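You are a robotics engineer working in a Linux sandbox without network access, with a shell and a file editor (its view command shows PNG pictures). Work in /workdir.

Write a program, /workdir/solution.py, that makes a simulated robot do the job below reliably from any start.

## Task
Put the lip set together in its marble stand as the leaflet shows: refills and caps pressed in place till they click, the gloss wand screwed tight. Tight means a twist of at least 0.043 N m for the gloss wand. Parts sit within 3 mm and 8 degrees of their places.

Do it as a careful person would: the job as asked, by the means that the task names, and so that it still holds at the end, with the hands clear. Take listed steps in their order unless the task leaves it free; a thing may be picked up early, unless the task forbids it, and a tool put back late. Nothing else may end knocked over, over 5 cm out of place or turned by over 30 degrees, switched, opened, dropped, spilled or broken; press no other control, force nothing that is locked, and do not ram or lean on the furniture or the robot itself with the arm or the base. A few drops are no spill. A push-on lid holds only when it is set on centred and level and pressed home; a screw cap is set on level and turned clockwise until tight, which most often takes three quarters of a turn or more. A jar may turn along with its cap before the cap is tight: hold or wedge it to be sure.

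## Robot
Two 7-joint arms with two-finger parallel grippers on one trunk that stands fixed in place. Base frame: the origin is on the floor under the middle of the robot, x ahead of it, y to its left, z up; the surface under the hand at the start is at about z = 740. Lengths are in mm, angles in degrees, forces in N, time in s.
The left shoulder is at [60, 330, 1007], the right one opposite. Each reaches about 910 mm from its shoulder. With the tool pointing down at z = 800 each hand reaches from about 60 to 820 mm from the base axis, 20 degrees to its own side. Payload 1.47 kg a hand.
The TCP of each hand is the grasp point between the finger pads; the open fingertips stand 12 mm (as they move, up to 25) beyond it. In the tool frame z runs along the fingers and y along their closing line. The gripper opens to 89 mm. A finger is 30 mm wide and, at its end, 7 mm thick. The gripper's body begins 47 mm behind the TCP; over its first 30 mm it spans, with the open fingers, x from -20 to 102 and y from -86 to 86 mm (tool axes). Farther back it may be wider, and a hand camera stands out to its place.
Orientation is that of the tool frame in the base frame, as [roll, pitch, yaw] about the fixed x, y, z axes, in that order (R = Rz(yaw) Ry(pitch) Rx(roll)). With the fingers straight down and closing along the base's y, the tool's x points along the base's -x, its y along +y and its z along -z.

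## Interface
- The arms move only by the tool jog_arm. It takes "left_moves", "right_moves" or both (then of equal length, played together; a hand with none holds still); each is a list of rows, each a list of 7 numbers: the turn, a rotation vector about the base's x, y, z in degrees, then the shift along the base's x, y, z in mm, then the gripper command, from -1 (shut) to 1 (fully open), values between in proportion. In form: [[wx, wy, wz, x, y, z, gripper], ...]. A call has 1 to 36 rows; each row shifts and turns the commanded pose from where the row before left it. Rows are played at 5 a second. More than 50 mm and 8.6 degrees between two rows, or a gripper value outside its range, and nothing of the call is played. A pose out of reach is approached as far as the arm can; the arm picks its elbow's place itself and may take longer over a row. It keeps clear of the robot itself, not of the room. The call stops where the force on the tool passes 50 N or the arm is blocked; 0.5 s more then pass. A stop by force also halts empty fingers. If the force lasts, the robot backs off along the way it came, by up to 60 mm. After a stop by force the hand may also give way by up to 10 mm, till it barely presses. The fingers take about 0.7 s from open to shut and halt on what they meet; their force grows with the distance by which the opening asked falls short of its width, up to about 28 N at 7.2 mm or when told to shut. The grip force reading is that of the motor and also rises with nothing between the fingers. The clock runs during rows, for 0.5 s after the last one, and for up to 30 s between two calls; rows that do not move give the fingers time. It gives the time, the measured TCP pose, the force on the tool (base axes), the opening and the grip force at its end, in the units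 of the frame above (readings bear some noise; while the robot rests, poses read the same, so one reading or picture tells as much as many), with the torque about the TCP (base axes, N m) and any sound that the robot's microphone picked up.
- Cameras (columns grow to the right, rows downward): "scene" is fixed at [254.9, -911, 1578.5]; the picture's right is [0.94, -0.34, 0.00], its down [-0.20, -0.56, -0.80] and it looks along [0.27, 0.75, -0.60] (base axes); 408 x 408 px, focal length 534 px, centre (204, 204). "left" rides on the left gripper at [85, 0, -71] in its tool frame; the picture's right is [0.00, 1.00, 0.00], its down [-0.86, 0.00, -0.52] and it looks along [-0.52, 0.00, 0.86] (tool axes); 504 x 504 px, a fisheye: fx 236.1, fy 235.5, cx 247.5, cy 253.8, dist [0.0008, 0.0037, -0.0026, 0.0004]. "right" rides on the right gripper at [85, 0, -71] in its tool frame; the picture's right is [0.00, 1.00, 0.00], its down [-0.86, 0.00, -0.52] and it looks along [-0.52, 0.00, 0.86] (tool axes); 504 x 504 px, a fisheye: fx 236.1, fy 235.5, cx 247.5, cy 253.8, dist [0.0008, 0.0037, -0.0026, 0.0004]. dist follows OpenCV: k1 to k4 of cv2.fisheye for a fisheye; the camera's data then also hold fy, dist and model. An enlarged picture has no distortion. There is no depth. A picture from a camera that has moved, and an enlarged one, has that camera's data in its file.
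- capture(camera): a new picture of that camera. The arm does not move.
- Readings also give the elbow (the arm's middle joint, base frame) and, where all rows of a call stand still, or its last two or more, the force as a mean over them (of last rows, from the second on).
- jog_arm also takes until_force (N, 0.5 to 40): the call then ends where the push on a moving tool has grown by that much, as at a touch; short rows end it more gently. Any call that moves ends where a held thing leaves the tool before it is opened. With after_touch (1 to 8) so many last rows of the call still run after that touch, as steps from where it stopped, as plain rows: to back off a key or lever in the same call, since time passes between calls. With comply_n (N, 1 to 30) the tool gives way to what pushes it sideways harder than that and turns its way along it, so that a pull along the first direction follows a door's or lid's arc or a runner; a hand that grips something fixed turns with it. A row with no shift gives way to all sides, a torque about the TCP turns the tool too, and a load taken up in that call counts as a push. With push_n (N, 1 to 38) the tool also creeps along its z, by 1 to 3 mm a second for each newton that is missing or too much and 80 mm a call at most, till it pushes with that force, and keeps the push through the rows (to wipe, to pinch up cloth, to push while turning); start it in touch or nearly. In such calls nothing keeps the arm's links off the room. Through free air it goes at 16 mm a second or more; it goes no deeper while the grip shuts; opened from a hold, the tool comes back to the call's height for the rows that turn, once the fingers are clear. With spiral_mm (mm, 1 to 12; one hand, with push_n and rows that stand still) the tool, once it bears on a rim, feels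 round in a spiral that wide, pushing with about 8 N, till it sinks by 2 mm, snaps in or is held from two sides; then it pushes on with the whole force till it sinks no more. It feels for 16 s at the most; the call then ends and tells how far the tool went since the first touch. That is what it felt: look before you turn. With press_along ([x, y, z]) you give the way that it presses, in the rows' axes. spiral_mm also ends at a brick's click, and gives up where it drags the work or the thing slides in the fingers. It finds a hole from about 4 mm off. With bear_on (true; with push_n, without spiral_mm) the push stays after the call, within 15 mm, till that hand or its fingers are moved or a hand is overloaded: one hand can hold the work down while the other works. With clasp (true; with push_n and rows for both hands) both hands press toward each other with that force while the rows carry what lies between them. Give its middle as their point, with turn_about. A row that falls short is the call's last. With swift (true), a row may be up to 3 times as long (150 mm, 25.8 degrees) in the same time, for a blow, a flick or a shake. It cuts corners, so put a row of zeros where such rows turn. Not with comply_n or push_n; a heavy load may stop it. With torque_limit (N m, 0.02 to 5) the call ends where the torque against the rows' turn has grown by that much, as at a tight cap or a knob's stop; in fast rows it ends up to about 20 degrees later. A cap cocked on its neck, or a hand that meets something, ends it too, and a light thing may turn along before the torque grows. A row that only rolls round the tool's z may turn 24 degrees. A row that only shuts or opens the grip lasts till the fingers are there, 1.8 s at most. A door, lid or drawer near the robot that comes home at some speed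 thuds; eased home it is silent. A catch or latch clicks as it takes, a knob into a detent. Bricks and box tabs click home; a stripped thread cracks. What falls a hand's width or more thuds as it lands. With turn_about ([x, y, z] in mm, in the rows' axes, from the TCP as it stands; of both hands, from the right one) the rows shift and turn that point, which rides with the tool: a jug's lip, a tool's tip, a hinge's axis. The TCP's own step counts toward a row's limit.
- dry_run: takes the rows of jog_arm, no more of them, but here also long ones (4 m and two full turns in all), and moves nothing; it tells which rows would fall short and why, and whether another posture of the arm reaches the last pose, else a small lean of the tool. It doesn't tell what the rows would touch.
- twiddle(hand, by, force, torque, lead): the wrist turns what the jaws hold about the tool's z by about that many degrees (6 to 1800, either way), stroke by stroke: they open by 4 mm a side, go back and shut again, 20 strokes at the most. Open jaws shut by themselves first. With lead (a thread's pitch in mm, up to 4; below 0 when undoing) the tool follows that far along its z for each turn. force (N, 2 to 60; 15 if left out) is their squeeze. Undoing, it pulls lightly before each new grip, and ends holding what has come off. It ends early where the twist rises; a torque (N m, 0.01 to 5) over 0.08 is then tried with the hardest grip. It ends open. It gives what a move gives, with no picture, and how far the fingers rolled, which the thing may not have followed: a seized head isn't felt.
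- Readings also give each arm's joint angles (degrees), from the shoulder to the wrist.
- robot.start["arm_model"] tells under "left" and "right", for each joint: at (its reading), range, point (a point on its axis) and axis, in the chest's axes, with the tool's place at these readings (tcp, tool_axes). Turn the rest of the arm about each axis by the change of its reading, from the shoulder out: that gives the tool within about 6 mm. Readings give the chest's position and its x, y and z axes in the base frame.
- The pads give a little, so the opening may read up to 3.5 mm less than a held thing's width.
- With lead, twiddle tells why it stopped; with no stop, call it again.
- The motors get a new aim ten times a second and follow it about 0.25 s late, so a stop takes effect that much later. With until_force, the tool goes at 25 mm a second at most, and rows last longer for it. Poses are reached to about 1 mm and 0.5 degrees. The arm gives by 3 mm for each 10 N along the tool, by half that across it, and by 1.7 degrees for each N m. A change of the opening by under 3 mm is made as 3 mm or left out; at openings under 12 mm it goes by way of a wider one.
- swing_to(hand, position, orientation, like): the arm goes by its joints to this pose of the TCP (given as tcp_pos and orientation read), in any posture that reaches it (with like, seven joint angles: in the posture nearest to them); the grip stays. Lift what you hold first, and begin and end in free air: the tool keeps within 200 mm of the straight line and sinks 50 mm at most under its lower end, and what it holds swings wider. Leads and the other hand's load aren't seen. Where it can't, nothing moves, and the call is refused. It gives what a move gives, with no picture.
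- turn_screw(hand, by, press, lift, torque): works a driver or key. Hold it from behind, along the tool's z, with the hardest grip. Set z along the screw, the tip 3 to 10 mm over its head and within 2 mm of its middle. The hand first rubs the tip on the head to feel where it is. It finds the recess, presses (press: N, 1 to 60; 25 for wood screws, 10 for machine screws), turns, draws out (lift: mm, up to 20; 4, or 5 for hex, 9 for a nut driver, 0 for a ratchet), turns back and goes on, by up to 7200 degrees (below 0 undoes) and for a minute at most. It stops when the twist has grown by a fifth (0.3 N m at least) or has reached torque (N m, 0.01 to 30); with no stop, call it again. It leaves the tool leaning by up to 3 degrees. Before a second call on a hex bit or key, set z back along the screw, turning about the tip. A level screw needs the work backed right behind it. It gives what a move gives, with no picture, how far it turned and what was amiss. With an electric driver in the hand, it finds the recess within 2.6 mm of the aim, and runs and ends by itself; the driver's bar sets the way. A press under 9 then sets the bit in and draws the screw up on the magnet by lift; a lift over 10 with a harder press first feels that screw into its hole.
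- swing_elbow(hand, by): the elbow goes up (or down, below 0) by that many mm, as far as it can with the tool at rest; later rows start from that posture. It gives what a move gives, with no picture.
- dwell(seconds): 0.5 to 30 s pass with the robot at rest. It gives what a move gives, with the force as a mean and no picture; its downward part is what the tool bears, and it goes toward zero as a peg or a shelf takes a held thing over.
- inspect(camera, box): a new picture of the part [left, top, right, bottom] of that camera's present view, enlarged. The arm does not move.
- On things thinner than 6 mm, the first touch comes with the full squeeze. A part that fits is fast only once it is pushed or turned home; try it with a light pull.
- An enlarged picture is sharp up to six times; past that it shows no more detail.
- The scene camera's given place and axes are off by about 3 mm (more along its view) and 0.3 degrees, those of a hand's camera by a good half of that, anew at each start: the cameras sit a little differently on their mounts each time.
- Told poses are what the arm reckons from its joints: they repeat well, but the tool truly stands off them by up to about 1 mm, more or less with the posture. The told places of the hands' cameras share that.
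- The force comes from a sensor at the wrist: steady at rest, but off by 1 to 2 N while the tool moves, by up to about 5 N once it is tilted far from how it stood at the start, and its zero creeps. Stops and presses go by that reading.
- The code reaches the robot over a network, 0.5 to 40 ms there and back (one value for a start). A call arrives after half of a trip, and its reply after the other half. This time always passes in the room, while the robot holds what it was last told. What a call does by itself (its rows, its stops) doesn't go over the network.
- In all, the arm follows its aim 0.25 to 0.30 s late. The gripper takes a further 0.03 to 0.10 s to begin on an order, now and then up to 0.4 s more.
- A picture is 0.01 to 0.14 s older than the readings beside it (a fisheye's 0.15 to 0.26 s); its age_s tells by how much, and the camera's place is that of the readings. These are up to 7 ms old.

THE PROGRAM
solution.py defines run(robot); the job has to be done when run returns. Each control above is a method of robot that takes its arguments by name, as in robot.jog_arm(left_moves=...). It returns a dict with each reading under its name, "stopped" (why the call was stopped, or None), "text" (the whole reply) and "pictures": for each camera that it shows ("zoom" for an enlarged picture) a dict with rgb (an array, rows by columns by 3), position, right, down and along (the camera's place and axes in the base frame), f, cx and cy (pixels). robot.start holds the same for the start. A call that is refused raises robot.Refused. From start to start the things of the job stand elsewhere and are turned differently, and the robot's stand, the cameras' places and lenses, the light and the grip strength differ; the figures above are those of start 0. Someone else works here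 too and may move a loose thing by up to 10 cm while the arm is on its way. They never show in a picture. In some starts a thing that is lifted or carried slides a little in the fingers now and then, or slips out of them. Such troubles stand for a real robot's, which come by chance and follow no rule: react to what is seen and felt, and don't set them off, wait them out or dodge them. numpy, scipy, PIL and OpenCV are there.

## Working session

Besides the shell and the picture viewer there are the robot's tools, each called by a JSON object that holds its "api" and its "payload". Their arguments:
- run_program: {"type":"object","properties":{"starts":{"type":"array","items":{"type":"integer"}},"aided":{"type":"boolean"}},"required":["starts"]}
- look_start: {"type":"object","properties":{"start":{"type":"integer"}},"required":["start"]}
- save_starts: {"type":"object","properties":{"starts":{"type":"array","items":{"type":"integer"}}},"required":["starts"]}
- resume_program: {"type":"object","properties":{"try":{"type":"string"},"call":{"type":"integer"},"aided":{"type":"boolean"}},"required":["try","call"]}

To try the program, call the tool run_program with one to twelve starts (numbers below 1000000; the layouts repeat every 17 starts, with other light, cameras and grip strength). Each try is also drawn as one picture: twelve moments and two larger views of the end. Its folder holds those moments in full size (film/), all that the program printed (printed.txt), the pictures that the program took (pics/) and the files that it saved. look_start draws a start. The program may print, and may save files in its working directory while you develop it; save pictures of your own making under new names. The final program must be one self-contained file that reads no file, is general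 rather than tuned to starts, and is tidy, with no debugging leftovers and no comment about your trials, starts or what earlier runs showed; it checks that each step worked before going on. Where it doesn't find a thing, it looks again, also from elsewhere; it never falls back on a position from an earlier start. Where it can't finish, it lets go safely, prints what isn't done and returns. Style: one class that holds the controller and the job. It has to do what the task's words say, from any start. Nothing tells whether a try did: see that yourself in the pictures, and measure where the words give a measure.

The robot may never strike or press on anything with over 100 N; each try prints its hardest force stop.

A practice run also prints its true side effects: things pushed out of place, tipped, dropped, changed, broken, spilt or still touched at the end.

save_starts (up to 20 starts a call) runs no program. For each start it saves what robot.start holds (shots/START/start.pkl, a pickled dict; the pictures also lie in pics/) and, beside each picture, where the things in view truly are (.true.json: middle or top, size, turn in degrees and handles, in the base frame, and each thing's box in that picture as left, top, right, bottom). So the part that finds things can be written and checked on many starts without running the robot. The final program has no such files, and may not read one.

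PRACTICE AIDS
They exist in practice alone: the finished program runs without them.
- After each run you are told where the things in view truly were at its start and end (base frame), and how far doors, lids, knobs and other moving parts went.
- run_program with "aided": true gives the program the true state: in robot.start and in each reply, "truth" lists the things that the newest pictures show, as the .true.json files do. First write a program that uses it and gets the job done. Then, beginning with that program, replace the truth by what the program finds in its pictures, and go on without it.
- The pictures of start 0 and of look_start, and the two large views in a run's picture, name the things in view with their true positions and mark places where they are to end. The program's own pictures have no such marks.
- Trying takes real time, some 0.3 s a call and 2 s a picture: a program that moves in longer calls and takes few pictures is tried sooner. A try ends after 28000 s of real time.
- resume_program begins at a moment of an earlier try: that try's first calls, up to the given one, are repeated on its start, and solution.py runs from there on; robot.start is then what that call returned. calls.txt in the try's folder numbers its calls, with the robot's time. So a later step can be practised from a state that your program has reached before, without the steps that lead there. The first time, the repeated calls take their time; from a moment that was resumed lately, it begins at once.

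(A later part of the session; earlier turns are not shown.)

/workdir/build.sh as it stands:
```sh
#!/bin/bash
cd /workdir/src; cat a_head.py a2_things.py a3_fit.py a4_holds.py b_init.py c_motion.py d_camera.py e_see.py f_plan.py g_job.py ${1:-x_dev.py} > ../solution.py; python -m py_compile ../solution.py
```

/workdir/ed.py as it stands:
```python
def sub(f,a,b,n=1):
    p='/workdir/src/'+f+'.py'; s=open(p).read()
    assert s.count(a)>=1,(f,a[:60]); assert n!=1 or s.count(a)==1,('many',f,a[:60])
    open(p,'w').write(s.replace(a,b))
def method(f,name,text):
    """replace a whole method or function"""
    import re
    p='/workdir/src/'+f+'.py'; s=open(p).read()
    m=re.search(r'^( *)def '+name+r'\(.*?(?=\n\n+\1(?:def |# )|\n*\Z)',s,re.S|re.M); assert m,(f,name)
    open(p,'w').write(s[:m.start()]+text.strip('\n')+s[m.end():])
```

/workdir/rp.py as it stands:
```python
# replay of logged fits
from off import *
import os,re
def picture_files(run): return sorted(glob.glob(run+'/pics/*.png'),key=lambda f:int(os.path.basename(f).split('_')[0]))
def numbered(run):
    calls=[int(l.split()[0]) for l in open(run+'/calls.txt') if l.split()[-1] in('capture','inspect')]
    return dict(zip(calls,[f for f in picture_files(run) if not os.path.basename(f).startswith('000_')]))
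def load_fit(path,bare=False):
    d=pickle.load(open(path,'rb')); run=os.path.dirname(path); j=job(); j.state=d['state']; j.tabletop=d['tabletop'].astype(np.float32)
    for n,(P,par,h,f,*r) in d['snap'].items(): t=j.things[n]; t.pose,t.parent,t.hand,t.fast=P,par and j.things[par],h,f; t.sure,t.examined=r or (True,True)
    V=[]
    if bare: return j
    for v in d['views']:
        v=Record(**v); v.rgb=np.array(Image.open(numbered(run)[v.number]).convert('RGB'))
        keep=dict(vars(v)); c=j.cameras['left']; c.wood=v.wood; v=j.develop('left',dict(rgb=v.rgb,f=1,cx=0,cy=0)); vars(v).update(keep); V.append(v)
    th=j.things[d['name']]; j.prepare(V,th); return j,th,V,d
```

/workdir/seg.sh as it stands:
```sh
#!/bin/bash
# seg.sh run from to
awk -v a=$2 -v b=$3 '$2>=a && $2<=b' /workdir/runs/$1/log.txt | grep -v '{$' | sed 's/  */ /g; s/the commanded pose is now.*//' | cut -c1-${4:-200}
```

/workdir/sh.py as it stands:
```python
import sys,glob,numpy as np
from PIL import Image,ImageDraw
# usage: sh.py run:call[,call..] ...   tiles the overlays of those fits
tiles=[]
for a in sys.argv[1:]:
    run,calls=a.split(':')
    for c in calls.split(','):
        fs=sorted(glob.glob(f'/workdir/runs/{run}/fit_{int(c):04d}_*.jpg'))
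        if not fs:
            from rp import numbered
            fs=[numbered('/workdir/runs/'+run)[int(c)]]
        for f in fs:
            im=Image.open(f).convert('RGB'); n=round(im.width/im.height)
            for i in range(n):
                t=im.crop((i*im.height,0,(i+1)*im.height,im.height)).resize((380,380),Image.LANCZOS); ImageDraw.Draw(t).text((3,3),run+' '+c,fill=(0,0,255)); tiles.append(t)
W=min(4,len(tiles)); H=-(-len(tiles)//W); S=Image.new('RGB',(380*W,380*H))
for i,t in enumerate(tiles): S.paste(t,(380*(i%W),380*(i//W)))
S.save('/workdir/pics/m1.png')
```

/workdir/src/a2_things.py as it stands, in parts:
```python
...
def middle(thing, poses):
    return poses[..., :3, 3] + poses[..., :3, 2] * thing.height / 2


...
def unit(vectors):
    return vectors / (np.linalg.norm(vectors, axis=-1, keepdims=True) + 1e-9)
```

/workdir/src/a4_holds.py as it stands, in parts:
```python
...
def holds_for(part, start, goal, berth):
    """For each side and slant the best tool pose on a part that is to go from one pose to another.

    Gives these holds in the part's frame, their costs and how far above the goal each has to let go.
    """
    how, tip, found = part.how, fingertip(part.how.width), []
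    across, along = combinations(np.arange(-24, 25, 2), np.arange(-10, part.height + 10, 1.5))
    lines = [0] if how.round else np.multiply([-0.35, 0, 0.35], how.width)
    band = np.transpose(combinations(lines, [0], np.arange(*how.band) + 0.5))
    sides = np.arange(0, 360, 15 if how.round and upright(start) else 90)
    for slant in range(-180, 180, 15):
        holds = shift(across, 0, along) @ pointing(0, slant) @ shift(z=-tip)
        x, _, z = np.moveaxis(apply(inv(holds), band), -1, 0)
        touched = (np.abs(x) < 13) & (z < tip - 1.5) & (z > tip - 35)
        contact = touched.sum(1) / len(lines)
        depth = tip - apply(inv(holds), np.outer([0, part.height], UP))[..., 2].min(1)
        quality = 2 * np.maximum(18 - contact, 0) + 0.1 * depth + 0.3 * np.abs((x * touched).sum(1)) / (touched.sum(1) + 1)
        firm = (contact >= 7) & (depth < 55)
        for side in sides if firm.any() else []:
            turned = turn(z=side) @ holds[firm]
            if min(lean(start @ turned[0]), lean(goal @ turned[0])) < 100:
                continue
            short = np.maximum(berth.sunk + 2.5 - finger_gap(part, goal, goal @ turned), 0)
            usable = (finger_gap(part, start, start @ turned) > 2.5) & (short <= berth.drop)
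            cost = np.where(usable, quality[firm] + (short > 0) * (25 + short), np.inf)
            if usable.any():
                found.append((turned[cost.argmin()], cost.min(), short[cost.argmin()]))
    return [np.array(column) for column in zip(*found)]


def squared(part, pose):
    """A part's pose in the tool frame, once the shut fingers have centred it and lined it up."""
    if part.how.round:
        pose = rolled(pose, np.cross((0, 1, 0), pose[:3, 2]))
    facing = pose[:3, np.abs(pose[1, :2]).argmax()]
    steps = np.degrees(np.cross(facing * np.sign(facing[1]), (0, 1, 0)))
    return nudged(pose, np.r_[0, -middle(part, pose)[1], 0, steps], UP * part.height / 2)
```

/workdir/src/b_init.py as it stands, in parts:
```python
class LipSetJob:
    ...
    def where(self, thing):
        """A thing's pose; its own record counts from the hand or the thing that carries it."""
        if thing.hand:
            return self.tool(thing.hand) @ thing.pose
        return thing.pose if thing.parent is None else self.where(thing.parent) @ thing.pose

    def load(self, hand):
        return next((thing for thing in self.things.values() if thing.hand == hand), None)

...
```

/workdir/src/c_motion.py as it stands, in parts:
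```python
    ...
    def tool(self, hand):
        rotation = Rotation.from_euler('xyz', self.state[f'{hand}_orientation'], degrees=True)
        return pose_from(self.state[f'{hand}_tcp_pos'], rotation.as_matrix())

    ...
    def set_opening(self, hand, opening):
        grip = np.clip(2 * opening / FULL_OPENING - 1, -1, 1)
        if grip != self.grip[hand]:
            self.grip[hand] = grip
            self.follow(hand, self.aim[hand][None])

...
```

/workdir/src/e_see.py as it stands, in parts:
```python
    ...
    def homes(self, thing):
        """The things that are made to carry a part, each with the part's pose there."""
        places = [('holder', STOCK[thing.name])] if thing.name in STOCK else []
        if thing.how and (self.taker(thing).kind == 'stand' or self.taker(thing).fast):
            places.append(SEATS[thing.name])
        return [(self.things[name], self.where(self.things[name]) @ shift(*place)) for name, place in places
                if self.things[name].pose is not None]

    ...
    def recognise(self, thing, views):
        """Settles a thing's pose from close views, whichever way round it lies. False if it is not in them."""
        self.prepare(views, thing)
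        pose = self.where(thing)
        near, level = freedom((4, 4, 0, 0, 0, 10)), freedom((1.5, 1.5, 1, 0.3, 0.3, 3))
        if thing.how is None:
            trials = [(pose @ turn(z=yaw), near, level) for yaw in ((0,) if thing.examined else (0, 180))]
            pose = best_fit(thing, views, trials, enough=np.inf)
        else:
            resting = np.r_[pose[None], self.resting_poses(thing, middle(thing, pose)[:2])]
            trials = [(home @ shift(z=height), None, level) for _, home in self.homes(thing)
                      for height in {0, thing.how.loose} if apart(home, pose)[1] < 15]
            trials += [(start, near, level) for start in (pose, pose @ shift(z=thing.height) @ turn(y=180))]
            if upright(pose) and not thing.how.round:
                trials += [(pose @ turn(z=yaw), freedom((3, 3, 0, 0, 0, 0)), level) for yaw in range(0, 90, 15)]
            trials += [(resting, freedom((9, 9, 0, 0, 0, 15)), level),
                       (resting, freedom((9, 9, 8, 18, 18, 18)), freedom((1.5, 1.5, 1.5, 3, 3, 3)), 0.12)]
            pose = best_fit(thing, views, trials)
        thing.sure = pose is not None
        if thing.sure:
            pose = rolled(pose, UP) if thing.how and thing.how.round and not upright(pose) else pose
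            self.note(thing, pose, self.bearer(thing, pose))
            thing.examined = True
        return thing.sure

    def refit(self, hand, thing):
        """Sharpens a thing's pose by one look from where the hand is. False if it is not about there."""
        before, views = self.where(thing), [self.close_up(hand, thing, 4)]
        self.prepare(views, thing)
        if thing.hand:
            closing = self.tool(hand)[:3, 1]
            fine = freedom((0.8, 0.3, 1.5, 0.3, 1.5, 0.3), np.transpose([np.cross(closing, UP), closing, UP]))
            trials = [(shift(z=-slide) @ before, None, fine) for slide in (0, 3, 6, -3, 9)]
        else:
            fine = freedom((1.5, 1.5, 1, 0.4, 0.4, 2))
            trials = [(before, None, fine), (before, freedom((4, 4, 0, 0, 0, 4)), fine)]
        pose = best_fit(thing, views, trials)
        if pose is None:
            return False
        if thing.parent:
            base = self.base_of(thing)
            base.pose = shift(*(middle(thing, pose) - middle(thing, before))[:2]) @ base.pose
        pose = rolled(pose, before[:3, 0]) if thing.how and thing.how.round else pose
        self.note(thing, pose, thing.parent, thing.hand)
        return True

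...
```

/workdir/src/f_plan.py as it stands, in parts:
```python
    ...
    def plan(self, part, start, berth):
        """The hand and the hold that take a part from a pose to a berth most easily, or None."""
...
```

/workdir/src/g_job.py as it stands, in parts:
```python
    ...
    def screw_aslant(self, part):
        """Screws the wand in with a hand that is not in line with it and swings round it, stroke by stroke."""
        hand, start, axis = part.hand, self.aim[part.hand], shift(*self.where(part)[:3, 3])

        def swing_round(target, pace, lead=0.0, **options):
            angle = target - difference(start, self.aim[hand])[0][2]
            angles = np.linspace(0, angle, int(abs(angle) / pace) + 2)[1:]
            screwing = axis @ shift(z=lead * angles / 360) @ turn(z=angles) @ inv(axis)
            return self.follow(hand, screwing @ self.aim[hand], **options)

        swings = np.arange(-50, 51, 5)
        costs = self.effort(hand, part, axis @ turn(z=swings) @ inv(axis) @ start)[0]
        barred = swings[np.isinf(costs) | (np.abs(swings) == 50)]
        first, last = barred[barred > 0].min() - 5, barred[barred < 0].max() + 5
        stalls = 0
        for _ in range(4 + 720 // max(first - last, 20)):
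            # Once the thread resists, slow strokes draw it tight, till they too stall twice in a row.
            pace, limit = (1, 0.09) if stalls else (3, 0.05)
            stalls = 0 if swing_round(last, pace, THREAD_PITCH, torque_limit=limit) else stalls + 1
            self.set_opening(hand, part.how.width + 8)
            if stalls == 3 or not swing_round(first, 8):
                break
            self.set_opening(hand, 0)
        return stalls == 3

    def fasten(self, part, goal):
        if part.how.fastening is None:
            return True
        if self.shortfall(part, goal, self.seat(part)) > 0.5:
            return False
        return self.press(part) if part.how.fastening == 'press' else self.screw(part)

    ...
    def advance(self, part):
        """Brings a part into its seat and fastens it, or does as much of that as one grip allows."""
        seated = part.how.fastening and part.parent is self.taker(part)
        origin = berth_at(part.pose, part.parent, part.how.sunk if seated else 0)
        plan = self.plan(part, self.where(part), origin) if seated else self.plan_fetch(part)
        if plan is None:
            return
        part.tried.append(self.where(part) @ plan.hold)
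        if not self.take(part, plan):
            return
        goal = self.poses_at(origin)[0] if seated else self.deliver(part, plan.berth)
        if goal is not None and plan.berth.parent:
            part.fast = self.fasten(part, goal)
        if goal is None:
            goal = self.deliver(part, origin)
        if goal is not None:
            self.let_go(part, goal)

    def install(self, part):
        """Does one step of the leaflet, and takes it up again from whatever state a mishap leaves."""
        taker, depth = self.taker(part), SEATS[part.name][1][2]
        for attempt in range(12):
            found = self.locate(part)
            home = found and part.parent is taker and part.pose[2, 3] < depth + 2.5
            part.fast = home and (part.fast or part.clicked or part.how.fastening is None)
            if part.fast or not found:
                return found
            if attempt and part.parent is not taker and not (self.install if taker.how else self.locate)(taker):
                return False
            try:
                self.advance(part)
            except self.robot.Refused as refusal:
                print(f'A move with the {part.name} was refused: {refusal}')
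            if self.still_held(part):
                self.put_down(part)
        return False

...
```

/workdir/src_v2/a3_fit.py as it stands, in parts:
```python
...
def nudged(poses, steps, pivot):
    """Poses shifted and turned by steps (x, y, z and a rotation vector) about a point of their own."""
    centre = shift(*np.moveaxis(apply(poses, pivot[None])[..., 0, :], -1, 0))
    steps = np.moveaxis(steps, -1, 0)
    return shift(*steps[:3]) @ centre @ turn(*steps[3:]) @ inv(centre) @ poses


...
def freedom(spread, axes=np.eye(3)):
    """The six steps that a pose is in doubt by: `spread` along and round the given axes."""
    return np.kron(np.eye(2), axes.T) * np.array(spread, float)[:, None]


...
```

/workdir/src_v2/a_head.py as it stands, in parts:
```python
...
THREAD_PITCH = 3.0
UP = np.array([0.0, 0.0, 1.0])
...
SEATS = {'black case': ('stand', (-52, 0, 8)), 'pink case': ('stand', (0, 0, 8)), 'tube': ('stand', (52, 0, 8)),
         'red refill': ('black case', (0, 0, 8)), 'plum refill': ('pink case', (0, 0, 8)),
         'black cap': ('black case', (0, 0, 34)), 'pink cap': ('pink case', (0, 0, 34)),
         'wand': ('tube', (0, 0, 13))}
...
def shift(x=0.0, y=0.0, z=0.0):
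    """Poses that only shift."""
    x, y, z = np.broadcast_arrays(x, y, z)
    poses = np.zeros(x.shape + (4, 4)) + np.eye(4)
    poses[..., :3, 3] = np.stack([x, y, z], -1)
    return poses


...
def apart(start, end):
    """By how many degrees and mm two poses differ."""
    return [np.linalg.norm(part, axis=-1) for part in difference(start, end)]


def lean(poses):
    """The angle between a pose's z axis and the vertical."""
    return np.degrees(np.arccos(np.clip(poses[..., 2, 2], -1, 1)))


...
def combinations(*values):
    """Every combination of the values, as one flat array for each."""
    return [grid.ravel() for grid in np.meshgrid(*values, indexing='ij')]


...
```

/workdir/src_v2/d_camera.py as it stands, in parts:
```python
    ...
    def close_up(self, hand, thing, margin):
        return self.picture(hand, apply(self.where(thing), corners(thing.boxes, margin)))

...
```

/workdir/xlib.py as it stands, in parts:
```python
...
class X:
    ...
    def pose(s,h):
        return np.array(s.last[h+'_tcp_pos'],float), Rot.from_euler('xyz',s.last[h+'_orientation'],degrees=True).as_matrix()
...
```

```bash
cd /workdir; python brief.py 026 700; for s in 18 37; do awk '/install wand  \{/,/\} install wand/' runs/026_start$s/log.txt | sed 's/  */ /g; s/the commanded pose is now[^{]*//' | cut -c1-230 | grep -v '{$' | grep -A40 "lookout" | grep -v "locate\|deliver\|recognise stand"| head -36; echo; done
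```

```text
026_start18 | bcase: Pl18/0/0 | pcase: Pl17/0/0 refit pink case!@126 take!@127 recognise pink case!@136 Pl18/0/0 | tube: Pl4/0/0 | rrefi: Pr12/0/0 spiral@279/17 | prefi: Pr12/0/0/17 | bcap: Pl23/15/75 carry!@372 SLIP@372 | bcase: Pl32/15/75 refit black cap!@409 ins!@413[ 39. -0.2 -10. ] refit black cap!@419 ins!@423[38.6 0.2 -9.8] refit black cap!@429 ins!@433[ 38.9 -0.2 -11.3] refit black cap!@439 ins!@443[ 39. -0.8 -10.2] refit black cap!@449 ins!@451[ -4.7 -1.1 -15. ] refit black cap!@457 ins!@459[ -3.3 0.4 -15.4] refit black cap!@465 ins!@467[ -3.9 0.3 -15.4] refit black cap!@473 ins!@475[ -4.3 -0.2 -15.1] PUTDOWN@482 | bcase: Pl81/15/75 spiral@536 ins!@536[ 9.1 -1.7 -4.3]/14 | pcap: Pl19/15/75/10 |
026_start30 | bcase: Pl17/0/0 carry!@87 SLIP@87 Pl18/0/0 | pcase: Pl17/0/0 | tube: Pr4/0/0 | rrefi: Pr11/0/0/17 | prefi: Pr11/0/0/17 | bcap: DET | bcase: Pr26/30/60 carry!@416 SLIP@416 | bcase: DET | bcase: Pl27/45/45/10 | pcap: Pl24/30/60 carry!@552 SLIP@552 | pcase: Pl25/30/60/10 | wand: Pr3/0/0 ins tw530 | bcap: | pcap: | grip 28.4 END 1011
026_start35 | bcase: Pl18/0/0 | pcase: Pl17/0/0 | tube: Pl4/0/0 | rrefi: Pr12/0/0/14 | prefi: Pr12/0/0/17 | bcap: Pl23/15/75/10 | pcap: Pl19/15/75/14 | wand: Pr3/0/0 ins tw490 | bcap: | pcap: | grip 28.4 END 723
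026_start37 | bcase: Pl25/0/0 SLIP@87 Pl24/0/0 | pcase: Pl17/0/0 | tube: Pr4/0/0 | rrefi: Pr22/15/15/17 | prefi: Pr19/0/0/17 | bcap: Pl25/30/60 spiral@378/10 | pcap: Pl22/15/75 refit pink cap!@409 take!@410 recognise pink cap!@419 | pcase: Pl23/15/75/10 | wand: Pr4/0/0 carry!@509 SLIP@509 | tube: Pr23/15/75 ins s . s s . s s s | bcap: | pcap: 922  622     REFUSED swing_to it found no way there; nothing moved | grip 28.6 END 933
026_start38 | bcase: Pl17/0/0 | pcase: Pl31/15/15 | tube: Pl4/0/0 | rrefi: Pr15/0/0 spiral@247/14 | prefi: Pr12/0/0/17 | bcap: Pl29/30/60/10 | pcap: Pl23/30/60/10 | wand: Pr6/0/0 ins tw536 | bcap: | pcap: | grip 28.4 END 738
026_start39 | bcase: Pl17/0/0 | pcase: Pl17/0/0 | tube: Pl7/0/0 | rrefi: Pr12/0/0/17 | prefi: Pr12/0/0/17 | bcap: DET | bcase: Pr22/15/75 refit black cap!@375 take!@376 | bcase: Pr22/15/75/10 | pcap: DET | pcase: Pl23/30/60 snap/8 | wand: Pr8/15/15 ins . . . . . . . . . . s s s | bcap: | pcap: | grip 28.5 END 993
026_start47 | bcase: Pl17/0/0 | pcase: Pl17/0/0 | tube: Pr4/0/0 | rrefi: Pr11/0/0/17 | prefi: Pr11/0/0/17 | bcap: DET | bcase: Pl24/30/60/10 | pcap: Pl25/15/75/10 | wand: Pr3/0/0 ins tw541 | bcap: | pcap: | grip 28.8 END 774
026_start49 | bcase: Pl31/15/15 | pcase: Pl20/0/0 refit pink case!@132 take!@133 recognise pink case!@142 Pl19/0/0 | tube: Pr9/15/15 | rrefi: Pl20/0/0/14 | prefi: Pl13/0/0 spiral@339/17 | bcap: Pl31/30/60/14 | pcap: DET | pcase: Pl22/30/60/10 | wand: Pl4/0/0 ins tw505 | bcap: | pcap: | grip 25.3 END 870
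026_start58 | bcase: Pl18/0/0 | pcase: Pl17/0/0 | tube: Pr4/0/0 | rrefi: Pr12/0/0/17 | prefi: Pr12/0/0/17 | bcap: DET | bcase: Pl22/15/75/14 | pcap: DET | pcase: Pl26/15/75/14 | wand: Pr3/0/0 ins tw530 | bcap: | pcap: | grip 28.5 END 829
026_start61 | bcase: Pl56/75/75 | pcase: Pl30/15/15 refit pink case!@129 take!@130 recognise pink case!@139 Pl29/15/15 carry!@173 SLIP@173 Pl28/15/15 | tube: Pl13/30/30 | rrefi: Pl25/30/30/17 | prefi: Pl21/15/15/17 | bcap: Pl20/15/75/14 | pcap: noplan NO-DETOUR noplan NO-DETOUR DET | pcase: Pl24/15/75 carry!@495 SLIP@495 | pcase: Pl36/15/75/14 | wand: Pl15/30/30 ins . . s . . . s . . . . s s s | bcap: | pcap: | grip 27.3 END 1084
 916 645 lookout wand offset [ 0. 0. 83.2] tilt 0 cam down cpu 0.2
 922 649 > jog_arm [521.0, -145.8, 892.5] F [1.5, -0.1, -0.4] T [0.02, 0.22, 0.03] w 0.0 g 22.3 the held thing left the tool; 
 922 649 carry right False
 922 649 still_held wand False
 933 656 recognise wand True [0.72/0.74/0.5 0.76/0.71/0.5 0.90/0.83/0.5] moved [ 15.7 -21.6 -0.1] -> [ 537. -167.4 749.4] lean 90.0 in None err [ 0. 0.6 -0.6] tilt 90
 940 662 recognise wand True [0.90/0.56/0.5] moved [-0.2 0.2 -0. ] -> [ 536.8 -167.2 749.4] lean 90.0 in None err [-0.2 0.8 -0.6] tilt 90
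 952 672 recognise tube True [0.92/0.52/0.5] moved [0. 0. 0.] -> [402.2 -18.9 781.4] lean 0.0 in stand err [0.2 0.1 1.4] tilt 0
 952 672 } install tube True
 952 672 plan wand None
 952 672 plan wand right cost 0 pick tilt 0 hold [23. 0. 56.] lean 90 cpu 0.2
 952 672 plan wand None
 952 672 plan wand right cost 2 pick tilt 0 hold [23. -0. 56.] lean 90 cpu 0.2
 952 672 plan wand left cost 25 pick tilt 15 hold [22.1 -0. 71.5] lean 75 cpu 0.2
 952 672 } plan_detour wand right cost 2 pick tilt 0 hold [23. -0. 56.] lean 90 cpu 0.6
 957 676 refit wand right True [0.89/0.72/0.5] moved [-0.2 0. -0.6] -> [ 536.6 -167.2 748.7] lean 90.2 in None err [-0.4 0.8 -1.3] tilt 90
 963 679 refit wand right True [0.94/0.86/0.5] moved [0.3 0. 1. ] -> [ 536.9 -167.2 749.7] lean 90.2 in None err [-0.1 0.8 -0.3] tilt 90
 966 682 } take wand True
 982 690 let_go wand None
 982 690 } put_down wand None
 996 699 recognise wand True [0.91/0.66/0.5] moved [ 0.8 4.3 -0.8] -> [ 576.1 -196.1 749.9] lean 90.3 in None err [ 0.1 -0.1 -0.1] tilt 90
 1008 709 recognise tube True [0.91/0.51/0.5] moved [ 0.1 -0.1 -0. ] -> [402.5 -19. 781.2] lean 0.1 in stand err [0.5 0. 1.2] tilt 0
 1008 709 } install tube True
 1008 709 plan wand left cost 25 pick tilt 15 hold [22.1 -0. 71.5] lean 75 cpu 0.3
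 1018 714 refit wand left True [0.91/0.83/0.5] moved [-1.3 -1.2 -0.5] -> [ 574.8 -197.3 749.4] lean 90.5 in None err [-1.2 -1.3 -0.6] tilt 90
 1024 717 refit wand left True [0.95/0.65/0.5] moved [-0.2 -0.1 -0.2] -> [ 574.6 -197.4 749.1] lean 90.6 in None err [-1.4 -1.4 -0.9] tilt 90
 1028 721 } take wand True
 1028 721 lookout wand offset [ 0. 0. 83.5] tilt 75 cam down cpu 0.2
 1037 727 refit wand left True [0.94/0.31/0.5] moved [-0.6 -0.2 -1.1] -> [400.2 -20.4 884.6] lean 0.6 in left err [ 0.2 -0.4 -0.4] tilt 3
 1038 729 refit tube left False [0.62/0.73/0.5 0.46/0.69/0.5] moved [0. 0. 0.] -> [402.5 -19. 781.2] lean 0.1 in stand err [0.5 0. 1.2] tilt 0
 1040 731 guesses stand [array([427., 25., 753.]), array([ 349., -601., 753.]), array([ 432., -429., 753.])]
 1042 735 } follow_up stand left None
 1042 735 lookout wand offset [ 0. 0. 83.5] tilt 74 cam down cpu 0.2
 1047 741 refit wand left True [0.94/0.26/0.5] moved [-0.2 -0.4 0. ] -> [401. -19.9 884.9] lean 0.7 in left err [ 0. 0.1 -0.1] tilt 3
 1048 743 refit tube left True [0.66/0.81/0.5 0.62/0.87/0.5] moved [-0.3 -0.5 -0.9] -> [402.2 -19.5 780.3] lean 0.2 in stand err [ 0.2 -0.5 0.3] tilt 0
 1061 749 > jog_arm {'comply_n': 2} [419.6, -3.9, 838.7] F [-0.7, -0.6, 2.3] T [0.12, -0.14, -0.15] w 18.5 g 28.2 the force on the tool changed by as much as was asked; the c 
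 1061 749 } insert wand True off goal (tool axes) [-5. -0.1 -1.6] base [0. 0.1 5.2]

 732 505 lookout wand offset [-13.3 -10. 83.6] tilt 0 cam down cpu 0.3
 739 509 > jog_arm [540.7, -80.9, 897.4] F [0.1, -0.3, -0.6] T [0.01, 0.02, 0.01] w 0.0 g 20.5 the held thing left the tool; 
 739 509 carry right False
 739 509 still_held wand False
 750 516 recognise wand True [0.16/-0.16/0.5 0.18/-0.01/0.5 0.87/0.84/0.5] moved [ -1.3 -10.8 -0.4] -> [539.2 -92.1 749.1] lean 90.1 in None err [ 0.2 -0.1 -0.9] tilt 90
 758 522 recognise wand True [0.89/0.59/0.5] moved [-0. 0.3 -0.4] -> [539.2 -91.9 748.8] lean 90.1 in None err [ 0.2 0.1 -1.2] tilt 90
 769 532 recognise tube True [0.89/0.61/0.5] moved [ 0. -0.1 -0.1] -> [591.8 65.6 781.2] lean 0.1 in stand err [ 0.8 -0.4 1.2] tilt 0
 769 532 } install tube True
 769 532 plan wand right cost 23 pick tilt 15 hold [22.1 0. 71.5] lean 75 cpu 0.3
 773 536 refit wand right True [0.95/0.75/0.5] moved [-0.5 -0.3 -0.4] -> [538.7 -92.1 748.4] lean 89.9 in None err [-0.3 -0.1 -1.6] tilt 90
 778 539 refit wand right True [0.95/0.90/0.5] moved [ 0.2 -0. 0.9] -> [539. -92.2 749.3] lean 89.7 in None err [-0. -0.2 -0.7] tilt 90
 784 544 } take wand True
 784 544 lookout wand offset [ 60. -60. 83.7] tilt 75 cam up cpu 0.3
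 792 550 refit wand right True [0.98/0.70/0.5] moved [-0.2 -0.3 0.7] -> [651.9 5.7 887.4] lean 0.3 in right err [-0.1 -0.3 0.4] tilt 0
 794 552 refit tube right True [0.84/0.01/0.5 0.84/0.01/0.5] moved [-0.5 -0.2 -0.6] -> [591.3 65.4 780.6] lean 0.0 in stand err [ 0.3 -0.6 0.6] tilt 0
 808 558 > jog_arm {'comply_n': 2} [588.8, 44.3, 836.8] F [0.9, -1.0, 3.9] T [-0.05, 0.13, 0.22] w 18.8 g 27.7 
 809 559 > jog_arm {'comply_n': 2} [588.9, 44.8, 836.7] F [1.3, -0.1, 1.4] T [-0.05, 0.07, 0.2] w 18.8 g 27.9 the force on the tool changed by as much as was asked; the c 
 809 559 } insert wand True off goal (tool axes) [ 4.7 0.5 -0.4] base [0.6 0.7 4.7]
 811 560 > jog_arm {'torque_limit': 0.05} [582.8, 46.8, 836.8] F [2.0, -1.6, 0.6] T [-0.23, -0.1, 0.01] w 18.8 g 28.3 the torque grew by the amount asked; the commanded pose is n 
 822 564 > jog_arm {'torque_limit': 0.09} [580.3, 47.4, 836.7] F [1.0, -0.2, 0.1] T [-0.04, 0.08, 0.17] w 18.8 g 28.3 
 826 568 > jog_arm {'torque_limit': 0.05} [587.8, 44.8, 836.9] F [1.1, 0.0, 0.1] T [-0.06, 0.06, 0.15] w 18.8 g 27.7 the torque grew by the amount asked; the commanded pose is n 
 838 572 > jog_arm {'torque_limit': 0.09} [581.3, 47.0, 837.0] F [0.9, -0.3, 0.4] T [-0.09, 0.06, 0.12] w 18.8 g 28.3 the torque grew by the amount asked; the commanded pose is n 
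 848 576 > jog_arm {'torque_limit': 0.09} [580.0, 47.1, 837.3] F [2.3, 0.1, 0.3] T [-0.05, -0.01, 0.14] w 18.8 g 28.1 
 853 580 > jog_arm {'torque_limit': 0.05} [588.6, 44.4, 836.6] F [0.8, -0.1, 0.9] T [-0.1, 0.1, 0.19] w 18.8 g 28.1 the torque grew by the amount asked; the commanded pose is n 
 866 584 > jog_arm {'torque_limit': 0.09} [582.0, 46.8, 836.5] F [1.5, -0.3, 0.1] T [-0.05, 0.05, 0.18] w 18.8 g 27.4 the torque grew by the amount asked; the commanded pose is n 
 876 588 > jog_arm {'torque_limit': 0.09} [580.4, 47.2, 836.4] F [1.3, -0.4, 0.0] T [-0.03, 0.07, 0.21] w 18.8 g 27.7 the torque grew by the amount asked; the commanded pose is n 
 877 589 } screw_aslant wand True
 877 589 } fasten wand True
 879 591 let_go wand None
 897 603 recognise wand True [0.87/0.79/0.5] moved [ 0.6 -0.1 1.5] -> [592.1 65.5 803.1] lean 0.0 in tube err [ 1.1 0.5 -1.9] tilt 0
 897 603 } install wand True
```

```bash
cd /workdir && ./seg.sh 026_start18 368 413 250 | grep -v "locate\|install\|stand True" | sed 's/the commanded pose is now[^{]*//'; echo ...; ./seg.sh 026_start18 482 556 230 | grep -v "locate\|install\|stand True"| sed 's/the commanded pose is now[^{]*//; s/T \[[^]]*\]//'; ls runs/026_start18/fit_03[789]* runs/026_start18/fit_040* | grep jpg | xargs -n1 basename | tr '\n' ' '
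```

```text
 535 368 } take black cap True
 535 368 lookout black cap offset [ 0. 100. 56.2] tilt 75 cam up cpu 0.2
 540 372 > jog_arm [619.1, 129.1, 801.0] F [-0.2, -0.2, -0.5] T [0.01, -0.02, -0.06] w 0.0 g 22.5 the held thing left the tool; 
 540 372 carry left False
 540 372 still_held black cap False
 540 372 } deliver black cap None
 540 372 } deliver black cap None
 553 381 recognise black cap True [0.85/0.83/0.8] moved [ 5.3 -9.5 0.1] -> [608.5 119.4 752.6] lean 89.9 in None err [-0.5 -1.6 0.6] tilt 90
 567 391 recognise black case True [0.95/0.67/0.6] moved [ 0.3 0.2 -0. ] -> [470.5 -98.5 770.4] lean 0.0 in stand err [-0.5 -1.5 0.4] tilt 0
 567 391 plan black cap left cost 32 pick tilt 15 hold [-20. 0. 36.9] lean 75 cpu 0.2
 572 395 refit black cap left True [0.95/0.63/1.0] moved [ 0.7 -0.1 -0.1] -> [609.2 119.3 752.5] lean 89.9 in None err [ 0.2 -1.7 0.5] tilt 90
 578 398 refit black cap left True [0.99/0.94/1.0] moved [-0.3 0.1 -0.3] -> [608.9 119.4 752.2] lean 90.0 in None err [-0.1 -1.6 0.2] tilt 90
 584 403 } take black cap True
 584 403 lookout black cap offset [-40. 100. 56.2] tilt 75 cam up cpu 0.2
 595 409 refit black cap left False [0.42/-0.25/-1.0 0.40/-0.19/-1.0 0.48/-0.20/-1.0 0.40/-0.23/-1.0 0.44/-0.16/-1.0] moved [-0. 0. 0.] -> [429.9 1.9 862.5] lean 0.2 in left err [11.9 9.9 -0.5] tilt 1
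 596 411 refit black case left True [0.91/0.71/0.9] moved [ 0.3 -0.3 -0.1] -> [470.8 -98.8 770.3] lean 0.2 in stand err [-0.2 -1.8 0.3] tilt 0
 601 413 > jog_arm [485.8, -85.4, 860.3] F [-0.9, -1.2, 0.5] T [0.01, -0.01, -0.22] w 24.8 g 27.9 the force on the tool changed by as much as was asked; the c 
 601 413 } insert black cap False off goal (tool axes) [ 39. -0.2 -10. ] base [-0.1 -0. 40.2]
 601 413 lookout black cap offset [ 60. 100. 56.4] tilt 75 cam up cpu 0.2
...
 680 482 let_go black cap None
 680 482 } put_down black cap None
 691 491 recognise black cap True [0.41/0.06/-1.0 0.26/0.18/-1.0 0.95/0.60/1.0] moved [ 1.5 0.2 -20.1] -> [592.5 120.5 752.3] lean 90.0 in None err [ 0.5 -1.5 0.3] tilt 90
 702 497 recognise black cap True [0.92/0.67/0.7] moved [-0.1 0.1 -0. ] -> [592.4 120.6 752.3] lean 90.0 in None err [ 0.4 -1.4 0.3] tilt 90
 714 507 recognise black case True [0.95/0.65/0.7] moved [-0. -0. 0.3] -> [470.4 -98.5 770.3] lean 0.1 in stand err [-0.6 -1.5 0.3] tilt 0
 714 507 plan black cap left cost 81 pick tilt 15 hold [-20. 0. 36.9] lean 75 cpu 0.2
 719 511 refit black cap left True [0.97/0.28/1.0] moved [0.4 0.3 0.4] -> [592.8 120.9 752.7] lean 89.9 in None err [ 0.8 -1.1 0.7] tilt 90
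 724 514 refit black cap left True [1.00/0.99/1.0] moved [-0.2 -0.3 -0.2] -> [592.6 120.6 752.4] lean 90.1 in None err [ 0.6 -1.4 0.4] tilt 90
 730 519 } take black cap True
 730 519 lookout black cap offset [-40. 100. 56.1] tilt 75 cam up cpu 0.2
 742 526 refit black cap left True [1.00/0.26/0.0] moved [-1.3 -1.6 -0.5] -> [428.9 -0.3 861.8] lean 3.3 in left err [-0.1 -1.3 0.8] tilt 3
 743 528 refit black case left True [0.91/0.73/0.9] moved [ 0.4 -0.3 0.3] -> [470.9 -98.8 770.5] lean 0.1 in stand err [-0.1 -1.8 0.5] tilt 0
 753 534 > jog_arm {'comply_n': 2} [486.6, -86.0, 831.2] F [-0.3, -1.6, 0.7]  w 24.8 g 28.1 the force on the tool changed by as much as was asked; the c 
 755 535 > jog_arm {'push_n': 8, 'comply_n': 2} [487.5, -86.4, 830.8] F [-0.6, -0.8, 8.4]  w 24.8 g 28.0 
 772 536 > jog_arm {'push_n': 8, 'spiral_mm': 3} [488.5, -85.5, 831.1] F [-2.4, -1.6, 7.4]  w 24.8 g 27.8 {'the left tool went since the first touch': [1.0, 0.9, 0.1]}
 772 536 } insert black cap False off goal (tool axes) [ 9.1 -1.7 -4.3] base [ 2.2 -0.4 10. ]
 772 536 lookout black cap offset [ 60. 100. 55.8] tilt 72 cam up cpu 0.2
 778 542 refit black cap left True [1.00/0.43/-0.0] moved [-0.1 -0.2 -0.1] -> [531.3 2.9 858.3] lean 0.4 in left err [-0.7 -1.1 0.3] tilt 0
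 779 544 refit black case left True [0.86/0.59/0.5] moved [-0. -0. 0.1] -> [470.8 -98.9 770.6] lean 0.1 in stand err [-0.2 -0.9 0.6] tilt 0
 790 550 > jog_arm {'comply_n': 2} [486.6, -85.6, 822.8] F [-1.3, 0.1, 4.1]  w 24.8 g 27.7 
 790 550 } insert black cap True off goal (tool axes) [ 1. -0. -0.8] base [0.3 0.2 1.2]
 790 550 } deliver black cap 
 792 551 > jog_arm {'push_n': 10, 'comply_n': 2} [486.6, -85.5, 822.3] F [-1.1, -0.4, 9.5]  w 24.8 g 27.6 
 795 552 > jog_arm {'push_n': 14, 'comply_n': 2} [486.6, -85.5, 821.3] F [-1.2, 1.1, 13.6]  w 24.8 g 27.8 {'heard': 'snap'}
 795 552 } fasten black cap True
 798 554 let_go black cap None
fit_0381_black_cap.jpg fit_0391_black_case.jpg fit_0391_stand.jpg fit_0395_black_cap.jpg fit_0398_black_cap.jpg fit_0409_black_cap.jpg 
```

```bash
cd /workdir && python sh.py 026_start18:409,449,526 026_start37:603; ls runs/026_start37/fit_0603*
```

```text
runs/026_start37/fit_0603_stand.jpg
runs/026_start37/fit_0603_stand.pkl
runs/026_start37/fit_0603_wand.jpg
runs/026_start37/fit_0603_wand.pkl
```

View /workdir/pics/m1.png

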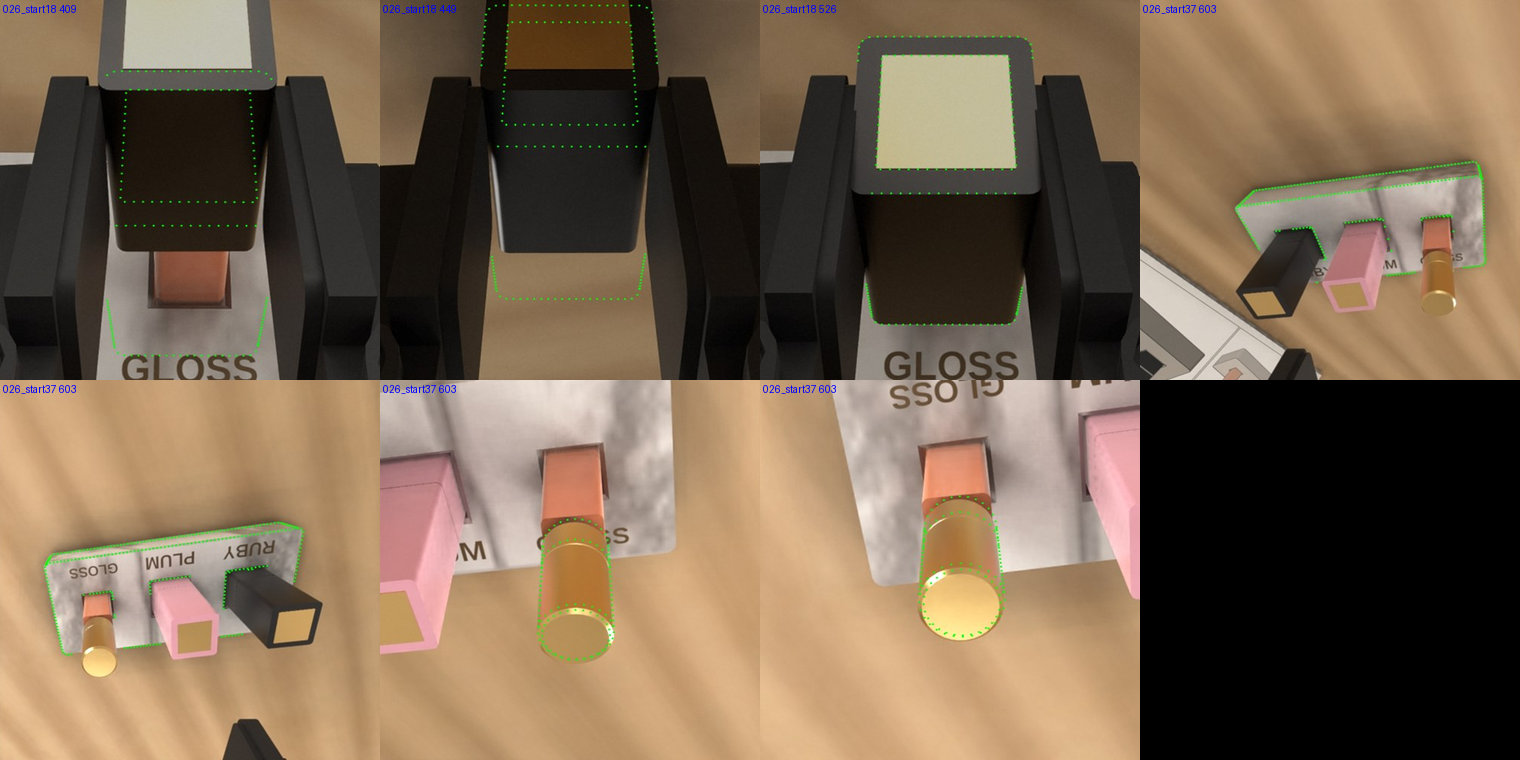

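```bash
cd /workdir && cat > t_seat.py <<'E'
from rp import *
# replays recognise on seated parts: proud height as estimated against the truth
HOME={'case':770,'tube':780.5,'refill':789.7,'cap':806,'wand':801.5}
rows={}
for f in sorted(sum([glob.glob(f'runs/{r}/fit_*_{sys.argv[1]}.pkl') for r in sys.argv[2:]],[])):
    d=pickle.load(open(f,'rb'))
    if d['op']!='recognise' or d['snap'][d['name']][1]!=SEATS[d['name']][0]: continue
    try: j,th,V,d=load_fit(f)
    except KeyError: continue
    r=j.recognise(th,V); c=middle(th,j.where(th)); t=min([t for t in d['truth'] if th.kind in t['name']] or [dict(centre=c*0)],key=lambda t:np.linalg.norm(t['centre']-c))
    print('%s:%s %.1f/%.1f%s'%(f.split('/')[1].replace('_start','/'),f.split('_')[2],th.pose[2,3]-SEATS[th.name][1][2] if th.parent else 99,t['centre'][2]-HOME[th.kind],'' if r else ' FAIL'),end=' | ',flush=True)
E
python t_seat.py wand '02[56]*' 2>&1 | tail -3; cat > e4.py <<'E'
from ed import *
sub('e_see',"""            trials = [(home @ shift(z=height), None, level) for _, home in self.homes(thing)
""","""            sitting = freedom((0.7, 0.7, 2, 0.3, 0.3, 3))
            trials = [(home @ shift(z=height), None, sitting) for _, home in self.homes(thing)
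""")
sub('e_see',"for height in {0, thing.how.loose} if","for height in {thing.how.loose / 2, 0} if")
E
python e4.py; sed -i 's/for height in {thing.how.loose \/ 2, 0} if/for height in (thing.how.loose \/ 2, 0, thing.how.loose) if/' src/e_see.py; echo; python t_seat.py wand '02[56]*' 2>&1 | tail -3
```

```text
025/19:0597 -0.1/0.5 | 025/28:0574 -0.3/0.5 | 025/30:0691 -0.6/0.5 | 025/31:0484 -0.0/0.5 | 025/32:0516 0.1/0.5 | 025/33:0514 -0.1/0.5 | 025/46:0554 -0.2/0.5 | 026/18:0776 2.2/3.5 | 026/30:0670 -0.3/0.5 | 026/35:0463 -0.5/0.5 | 026/37:0603 1.5/3.5 | 026/38:0472 -0.0/0.5 | 026/39:0644 -0.1/0.5 | 026/47:0508 -0.2/0.5 | 026/49:0551 -0.5/0.5 | 026/58:0550 -0.2/0.5 | 026/61:0655 -0.5/0.5 | 
025/19:0597 0.2/0.5 | 025/28:0574 -0.1/0.5 | 025/30:0691 -0.6/0.5 | 025/31:0484 0.2/0.5 | 025/32:0516 0.3/0.5 | 025/33:0514 0.2/0.5 | 025/46:0554 0.1/0.5 | 026/18:0776 3.9/3.5 | 026/30:0670 -0.2/0.5 | 026/35:0463 -0.2/0.5 | 026/37:0603 3.1/3.5 | 026/38:0472 0.3/0.5 | 026/39:0644 0.2/0.5 | 026/47:0508 0.2/0.5 | 026/49:0551 -0.6/0.5 | 026/58:0550 0.1/0.5 | 026/61:0655 -0.4/0.5 | 
```

```bash
cd /workdir && for k in case tube refill cap; do echo $k; python t_seat.py "*$k" '026*' 2>&1 | tr '|' '\n' | awk '{printf "%s%s ", $2, $3}'; echo; done; awk '/install wand  \{/,/\} install wand/' runs/026_start18/log.txt | grep torque_limit | sed 's/  */ /g' | cut -c1-150 | head -20
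```

```text
case
-0.1/0.0 -0.2/0.0 -0.3/0.0 0.1/0.0 -0.0/0.0 0.2/0.0 0.0/0.0 0.2/0.0 0.3/0.0 -0.0/0.0 -0.4/0.0 0.1/0.0 0.3/0.0 0.0/0.0 0.1/0.0 0.2/0.0 0.2/0.0 -0.2/0.0 -0.1/0.0 -0.4/0.0 -0.4/0.0 -0.1/0.0 -0.3/0.0 -0.1/0.0 -0.0/0.0 -0.1/0.0 -0.2/0.0 -0.2/0.0 -0.2/0.0 -0.1/0.0 -0.0/0.0 0.0/0.0 -0.1/0.0 -0.0/0.0 -0.1/0.0 0.0/0.0  
tube
-0.5/-0.5 -0.1/-0.5 -0.1/-0.5 -0.1/-0.5 -0.0/-0.5 -0.4/-0.5 -0.7/-0.5 -0.2/-0.5 -0.5/-0.5 -0.1/-0.5 0.1/-0.5 -0.6/-0.5 0.2/-0.5  
refill
0.4/0.3 0.2/0.3 0.5/0.3 0.0/0.3 1.1/0.3 0.8/0.3 1.1/0.3 0.2/0.3 0.6/0.3 0.8/0.3 0.7/0.3 0.5/0.3 0.9/0.3 1.0/0.3 -0.2/0.3 0.0/0.3 0.9/0.3 0.7/0.3 0.9/0.3 0.5/0.3  
cap
-0.4/0.0 -0.6/0.0 -0.8/0.0 -0.6/0.0 -0.1/0.0 0.7/0.0 -0.5/0.0 0.6/0.0 0.5/0.0 0.2/0.0 1.2/0.0 0.5/0.0 0.3/0.0 0.6/0.0 0.1/0.0 0.5/0.0 0.6/0.0 0.2/0.0 0.5/0.0 0.1/0.0 -0.2/0.0 0.5/0.0 -0.1/0.0 0.4/0.0 0.4/0.0 -0.1/0.0 0.8/0.0 -0.1/0.0 1.1/0.0 0.6/0.0 1.0/0.0 1.0/0.0 0.2/0.0 0.1/0.0 0.2/0.0 0.1/0.0 0.4/0.0 -0.2/0.0 0.4/0.0 -0.3/0.0  
 1062 750 > jog_arm {'torque_limit': 0.05} [419.7, -3.6, 838.9] F [-0.2, -1.8, -0.2] T [0.03, -0.16, -0.16] w 18.5 g 27.4 the torque grew by the amoun
 1075 754 > jog_arm {'torque_limit': 0.09} [417.3, -1.1, 838.7] F [-0.4, -1.5, 1.4] T [0.12, -0.18, -0.15] w 18.9 g 27.8 
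 1079 755 > jog_arm {'torque_limit': 0.09} [420.7, -4.5, 838.5] F [-0.8, -1.2, 0.9] T [0.05, -0.21, -0.07] w 18.9 g 28.2 the torque grew by the amount
 1092 759 > jog_arm {'torque_limit': 0.09} [416.7, -0.6, 838.5] F [-0.7, -1.5, 1.1] T [0.1, -0.16, -0.11] w 18.9 g 27.7 
 1097 760 > jog_arm {'torque_limit': 0.09} [421.4, -6.5, 838.3] F [-0.7, -1.0, 0.6] T [0.08, -0.13, -0.18] w 18.9 g 27.9 the torque grew by the amount
```

```bash
cd /workdir && cat > e5.py <<'E'
from ed import *
sub('e_see',"""        before, views = self.where(thing), [self.close_up(hand, thing, 4)]
""","""        before, views = self.where(thing), [self.close_up(hand, thing, 10 if thing.hand else 4)]
""")
sub('e_see',"""            closing = self.tool(hand)[:3, 1]
            fine = freedom((0.8, 0.3, 1.5, 0.3, 1.5, 0.3), np.transpose([np.cross(closing, UP), closing, UP]))
            trials = [(shift(z=-slide) @ before, None, fine) for slide in (0, 3, 6, -3, 9)]
""","""            # A held part may have slid between the pads.
            axes = self.tool(hand)[:3, :3]
            fine = freedom((1.3, 0.3, 1.3, 0.3, 2.5, 0.3), axes)
            slides = np.transpose(combinations(np.arange(-12, 13, 4), [0], np.arange(-4, 21, 4))) @ axes.T
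            trials = [(shift(*slide) @ before, None, fine, 0.004 * np.linalg.norm(slide))
                      for slide in sorted(slides, key=np.linalg.norm)]
""")
sub('a4_holds',"lines = [0] if how.round else np.multiply([-0.35, 0, 0.35], how.width)","lines = np.array([-1, 0, 1]) * how.width * (0.2 if how.round else 0.35)")
method('a4_holds','squared','''
def squared(part, pose):
    """A part's pose in the tool frame, once the shut fingers have centred it and lined it up."""
    side = pose[1, :2]
    if not part.how.round:
        side = side * (np.abs(side) == np.abs(side).max())
    steps = np.degrees(np.cross(unit(pose[:3, :2] @ side), (0, 1, 0)))
    return nudged(pose, np.r_[0, -middle(part, pose)[1], 0, steps], UP * part.height / 2)
''')
sub('g_job',"""        stalls = 0
        for _ in range(4 + 720 // max(first - last, 20)):
            # Once the thread resists, slow strokes draw it tight, till they too stall twice in a row.
            pace, limit = (1, 0.09) if stalls else (3, 0.05)
            stalls = 0 if swing_round(last, pace, THREAD_PITCH, torque_limit=limit) else stalls + 1
            self.set_opening(hand, part.how.width + 8)
            if stalls == 3 or not swing_round(first, 8):
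                break
            self.set_opening(hand, 0)
        return stalls == 3
""","""        resisted, stalls = False, 0
        for _ in range(8 + 720 // max(first - last, 20)):
            # Once the thread resists, slow strokes draw it tight, till two in a row stall at their outset.
            outset, pace, limit = self.aim[hand], *((1, 0.09) if resisted else (3, 0.05))
            resisted = not swing_round(last, pace, THREAD_PITCH, torque_limit=limit)
            stalls = stalls + 1 if resisted and pace == 1 and apart(outset, self.aim[hand])[0] < 8 else 0
            self.set_opening(hand, part.how.width + 8)
            if stalls == 2 or not swing_round(first, 8):
                break
            self.set_opening(hand, 0)
        return stalls == 2
""")
sub('g_job',"""            part.fast = self.fasten(part, goal)
""","""            # The twist reads poorly in a slanted hand, so a wand that came in one gets a new grip first.
            regrip = part.how.fastening == 'screw' and not seated and lean(self.tool(plan.hand)) < 160
            part.fast = not regrip and self.fasten(part, goal)
""")
sub('g_job',"depth + 2.5","depth + 2")
E
python e5.py && ./build.sh && cat > t_inhand.py <<'E'
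from rp import *
# replays the in-hand refits
import collections
E=collections.defaultdict(list)
for f in sorted(sum([glob.glob(f'runs/{r}/fit_*.pkl') for r in sys.argv[1:]],[])):
    d=pickle.load(open(f,'rb'))
    if d['op']!='refit' or not d['snap'][d['name']][2]: continue
    try: j,th,V,d=load_fit(f)
    except KeyError: continue
    j.close_up=lambda *a:V[0]; t0=time.time(); b=middle(th,j.where(th)); r=j.refit(th.hand,th); P=j.where(th); c=middle(th,P)
    t=min([t for t in d['truth'] if th.kind in t['name']] or [dict(centre=c*0,tilt=0)],key=lambda t:np.linalg.norm(t['centre']-c))
    e=c-t['centre']; E[th.kind].append(e)
    if not r or np.abs(e).max()>1.6 or np.linalg.norm(c-b)>3 or time.time()-t0>1: print(f[5:-4],r,'moved',(c-b)@j.tool(th.hand)[:3,:3],'err',e,'lean %.1f/%d'%(lean(P),t['tilt']),'%.1fs'%(time.time()-t0),flush=True)
for k,e in E.items(): print(k,len(e),np.median(np.abs(e),0))
E
python t_inhand.py '026*'
```

```text
026_start18/fit_0218_tube True moved [ 0.21 -0.08  4.08] err [ 0.36 -0.62  0.88] lean 0.3/0 0.0s
026_start18/fit_0409_black_cap True moved [ 4.91 -0.13 15.07] err [ 0.11 -0.61  0.34] lean 0.7/1 0.8s
026_start18/fit_0419_black_cap True moved [ 5.   -0.16 14.98] err [-0.   -0.51  0.95] lean 0.4/0 0.7s
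026_start18/fit_0429_black_cap True moved [ 4.91 -0.07 14.99] err [ 0.23 -0.36  0.32] lean 0.8/1 0.8s
026_start18/fit_0439_black_cap True moved [ 4.95 -0.15 15.03] err [ 0.44 -0.92  1.15] lean 0.9/1 0.7s
026_start18/fit_0449_black_cap True moved [ 9.07  0.55 10.56] err [ 4.43 -3.88  2.75] lean 88.4/90 0.5s
026_start18/fit_0457_black_cap True moved [ 8.91 -0.65 10.57] err [ 5.09 -2.5   2.67] lean 88.5/90 0.5s
026_start18/fit_0465_black_cap True moved [ 9.05  0.57 10.41] err [ 4.4  -3.95  2.78] lean 88.4/90 0.5s
026_start18/fit_0473_black_cap True moved [ 9.03  0.53 10.45] err [ 4.84 -4.48  2.96] lean 88.4/90 0.5s
026_start35/fit_0181_tube True moved [-0.42 -0.17 11.75] err [ 0.83  1.37 -1.81] lean 1.3/1 0.6s
026_start37/fit_0125_black_case True moved [ 0.39 -0.05 -0.18] err [0.88 0.35 1.77] lean 0.3/0 0.1s
026_start37/fit_0458_pink_cap True moved [ 0.14 -0.11 -0.16] err [0.12 0.56 1.94] lean 0.3/0 0.0s
026_start39/fit_0421_black_cap True moved [-1.44 -0.03  3.39] err [-0.32  0.28  0.59] lean 4.5/4 0.0s
026_start47/fit_0379_black_cap True moved [-3.74 -0.35  5.94] err [ 7.28  0.23 -0.31] lean 1.0/1 1.2s
026_start61/fit_0591_wand True moved [ 0.43  0.06 -0.5 ] err [0.58 0.41 0.38] lean 0.2/0 1.1s
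case 20 [0.47 0.5  0.43]
tube 10 [0.35 0.54 0.83]
refill 20 [0.52 0.33 0.75]
cap 38 [0.42 0.54 0.42]
wand 11 [0.29 0.25 0.13]
```

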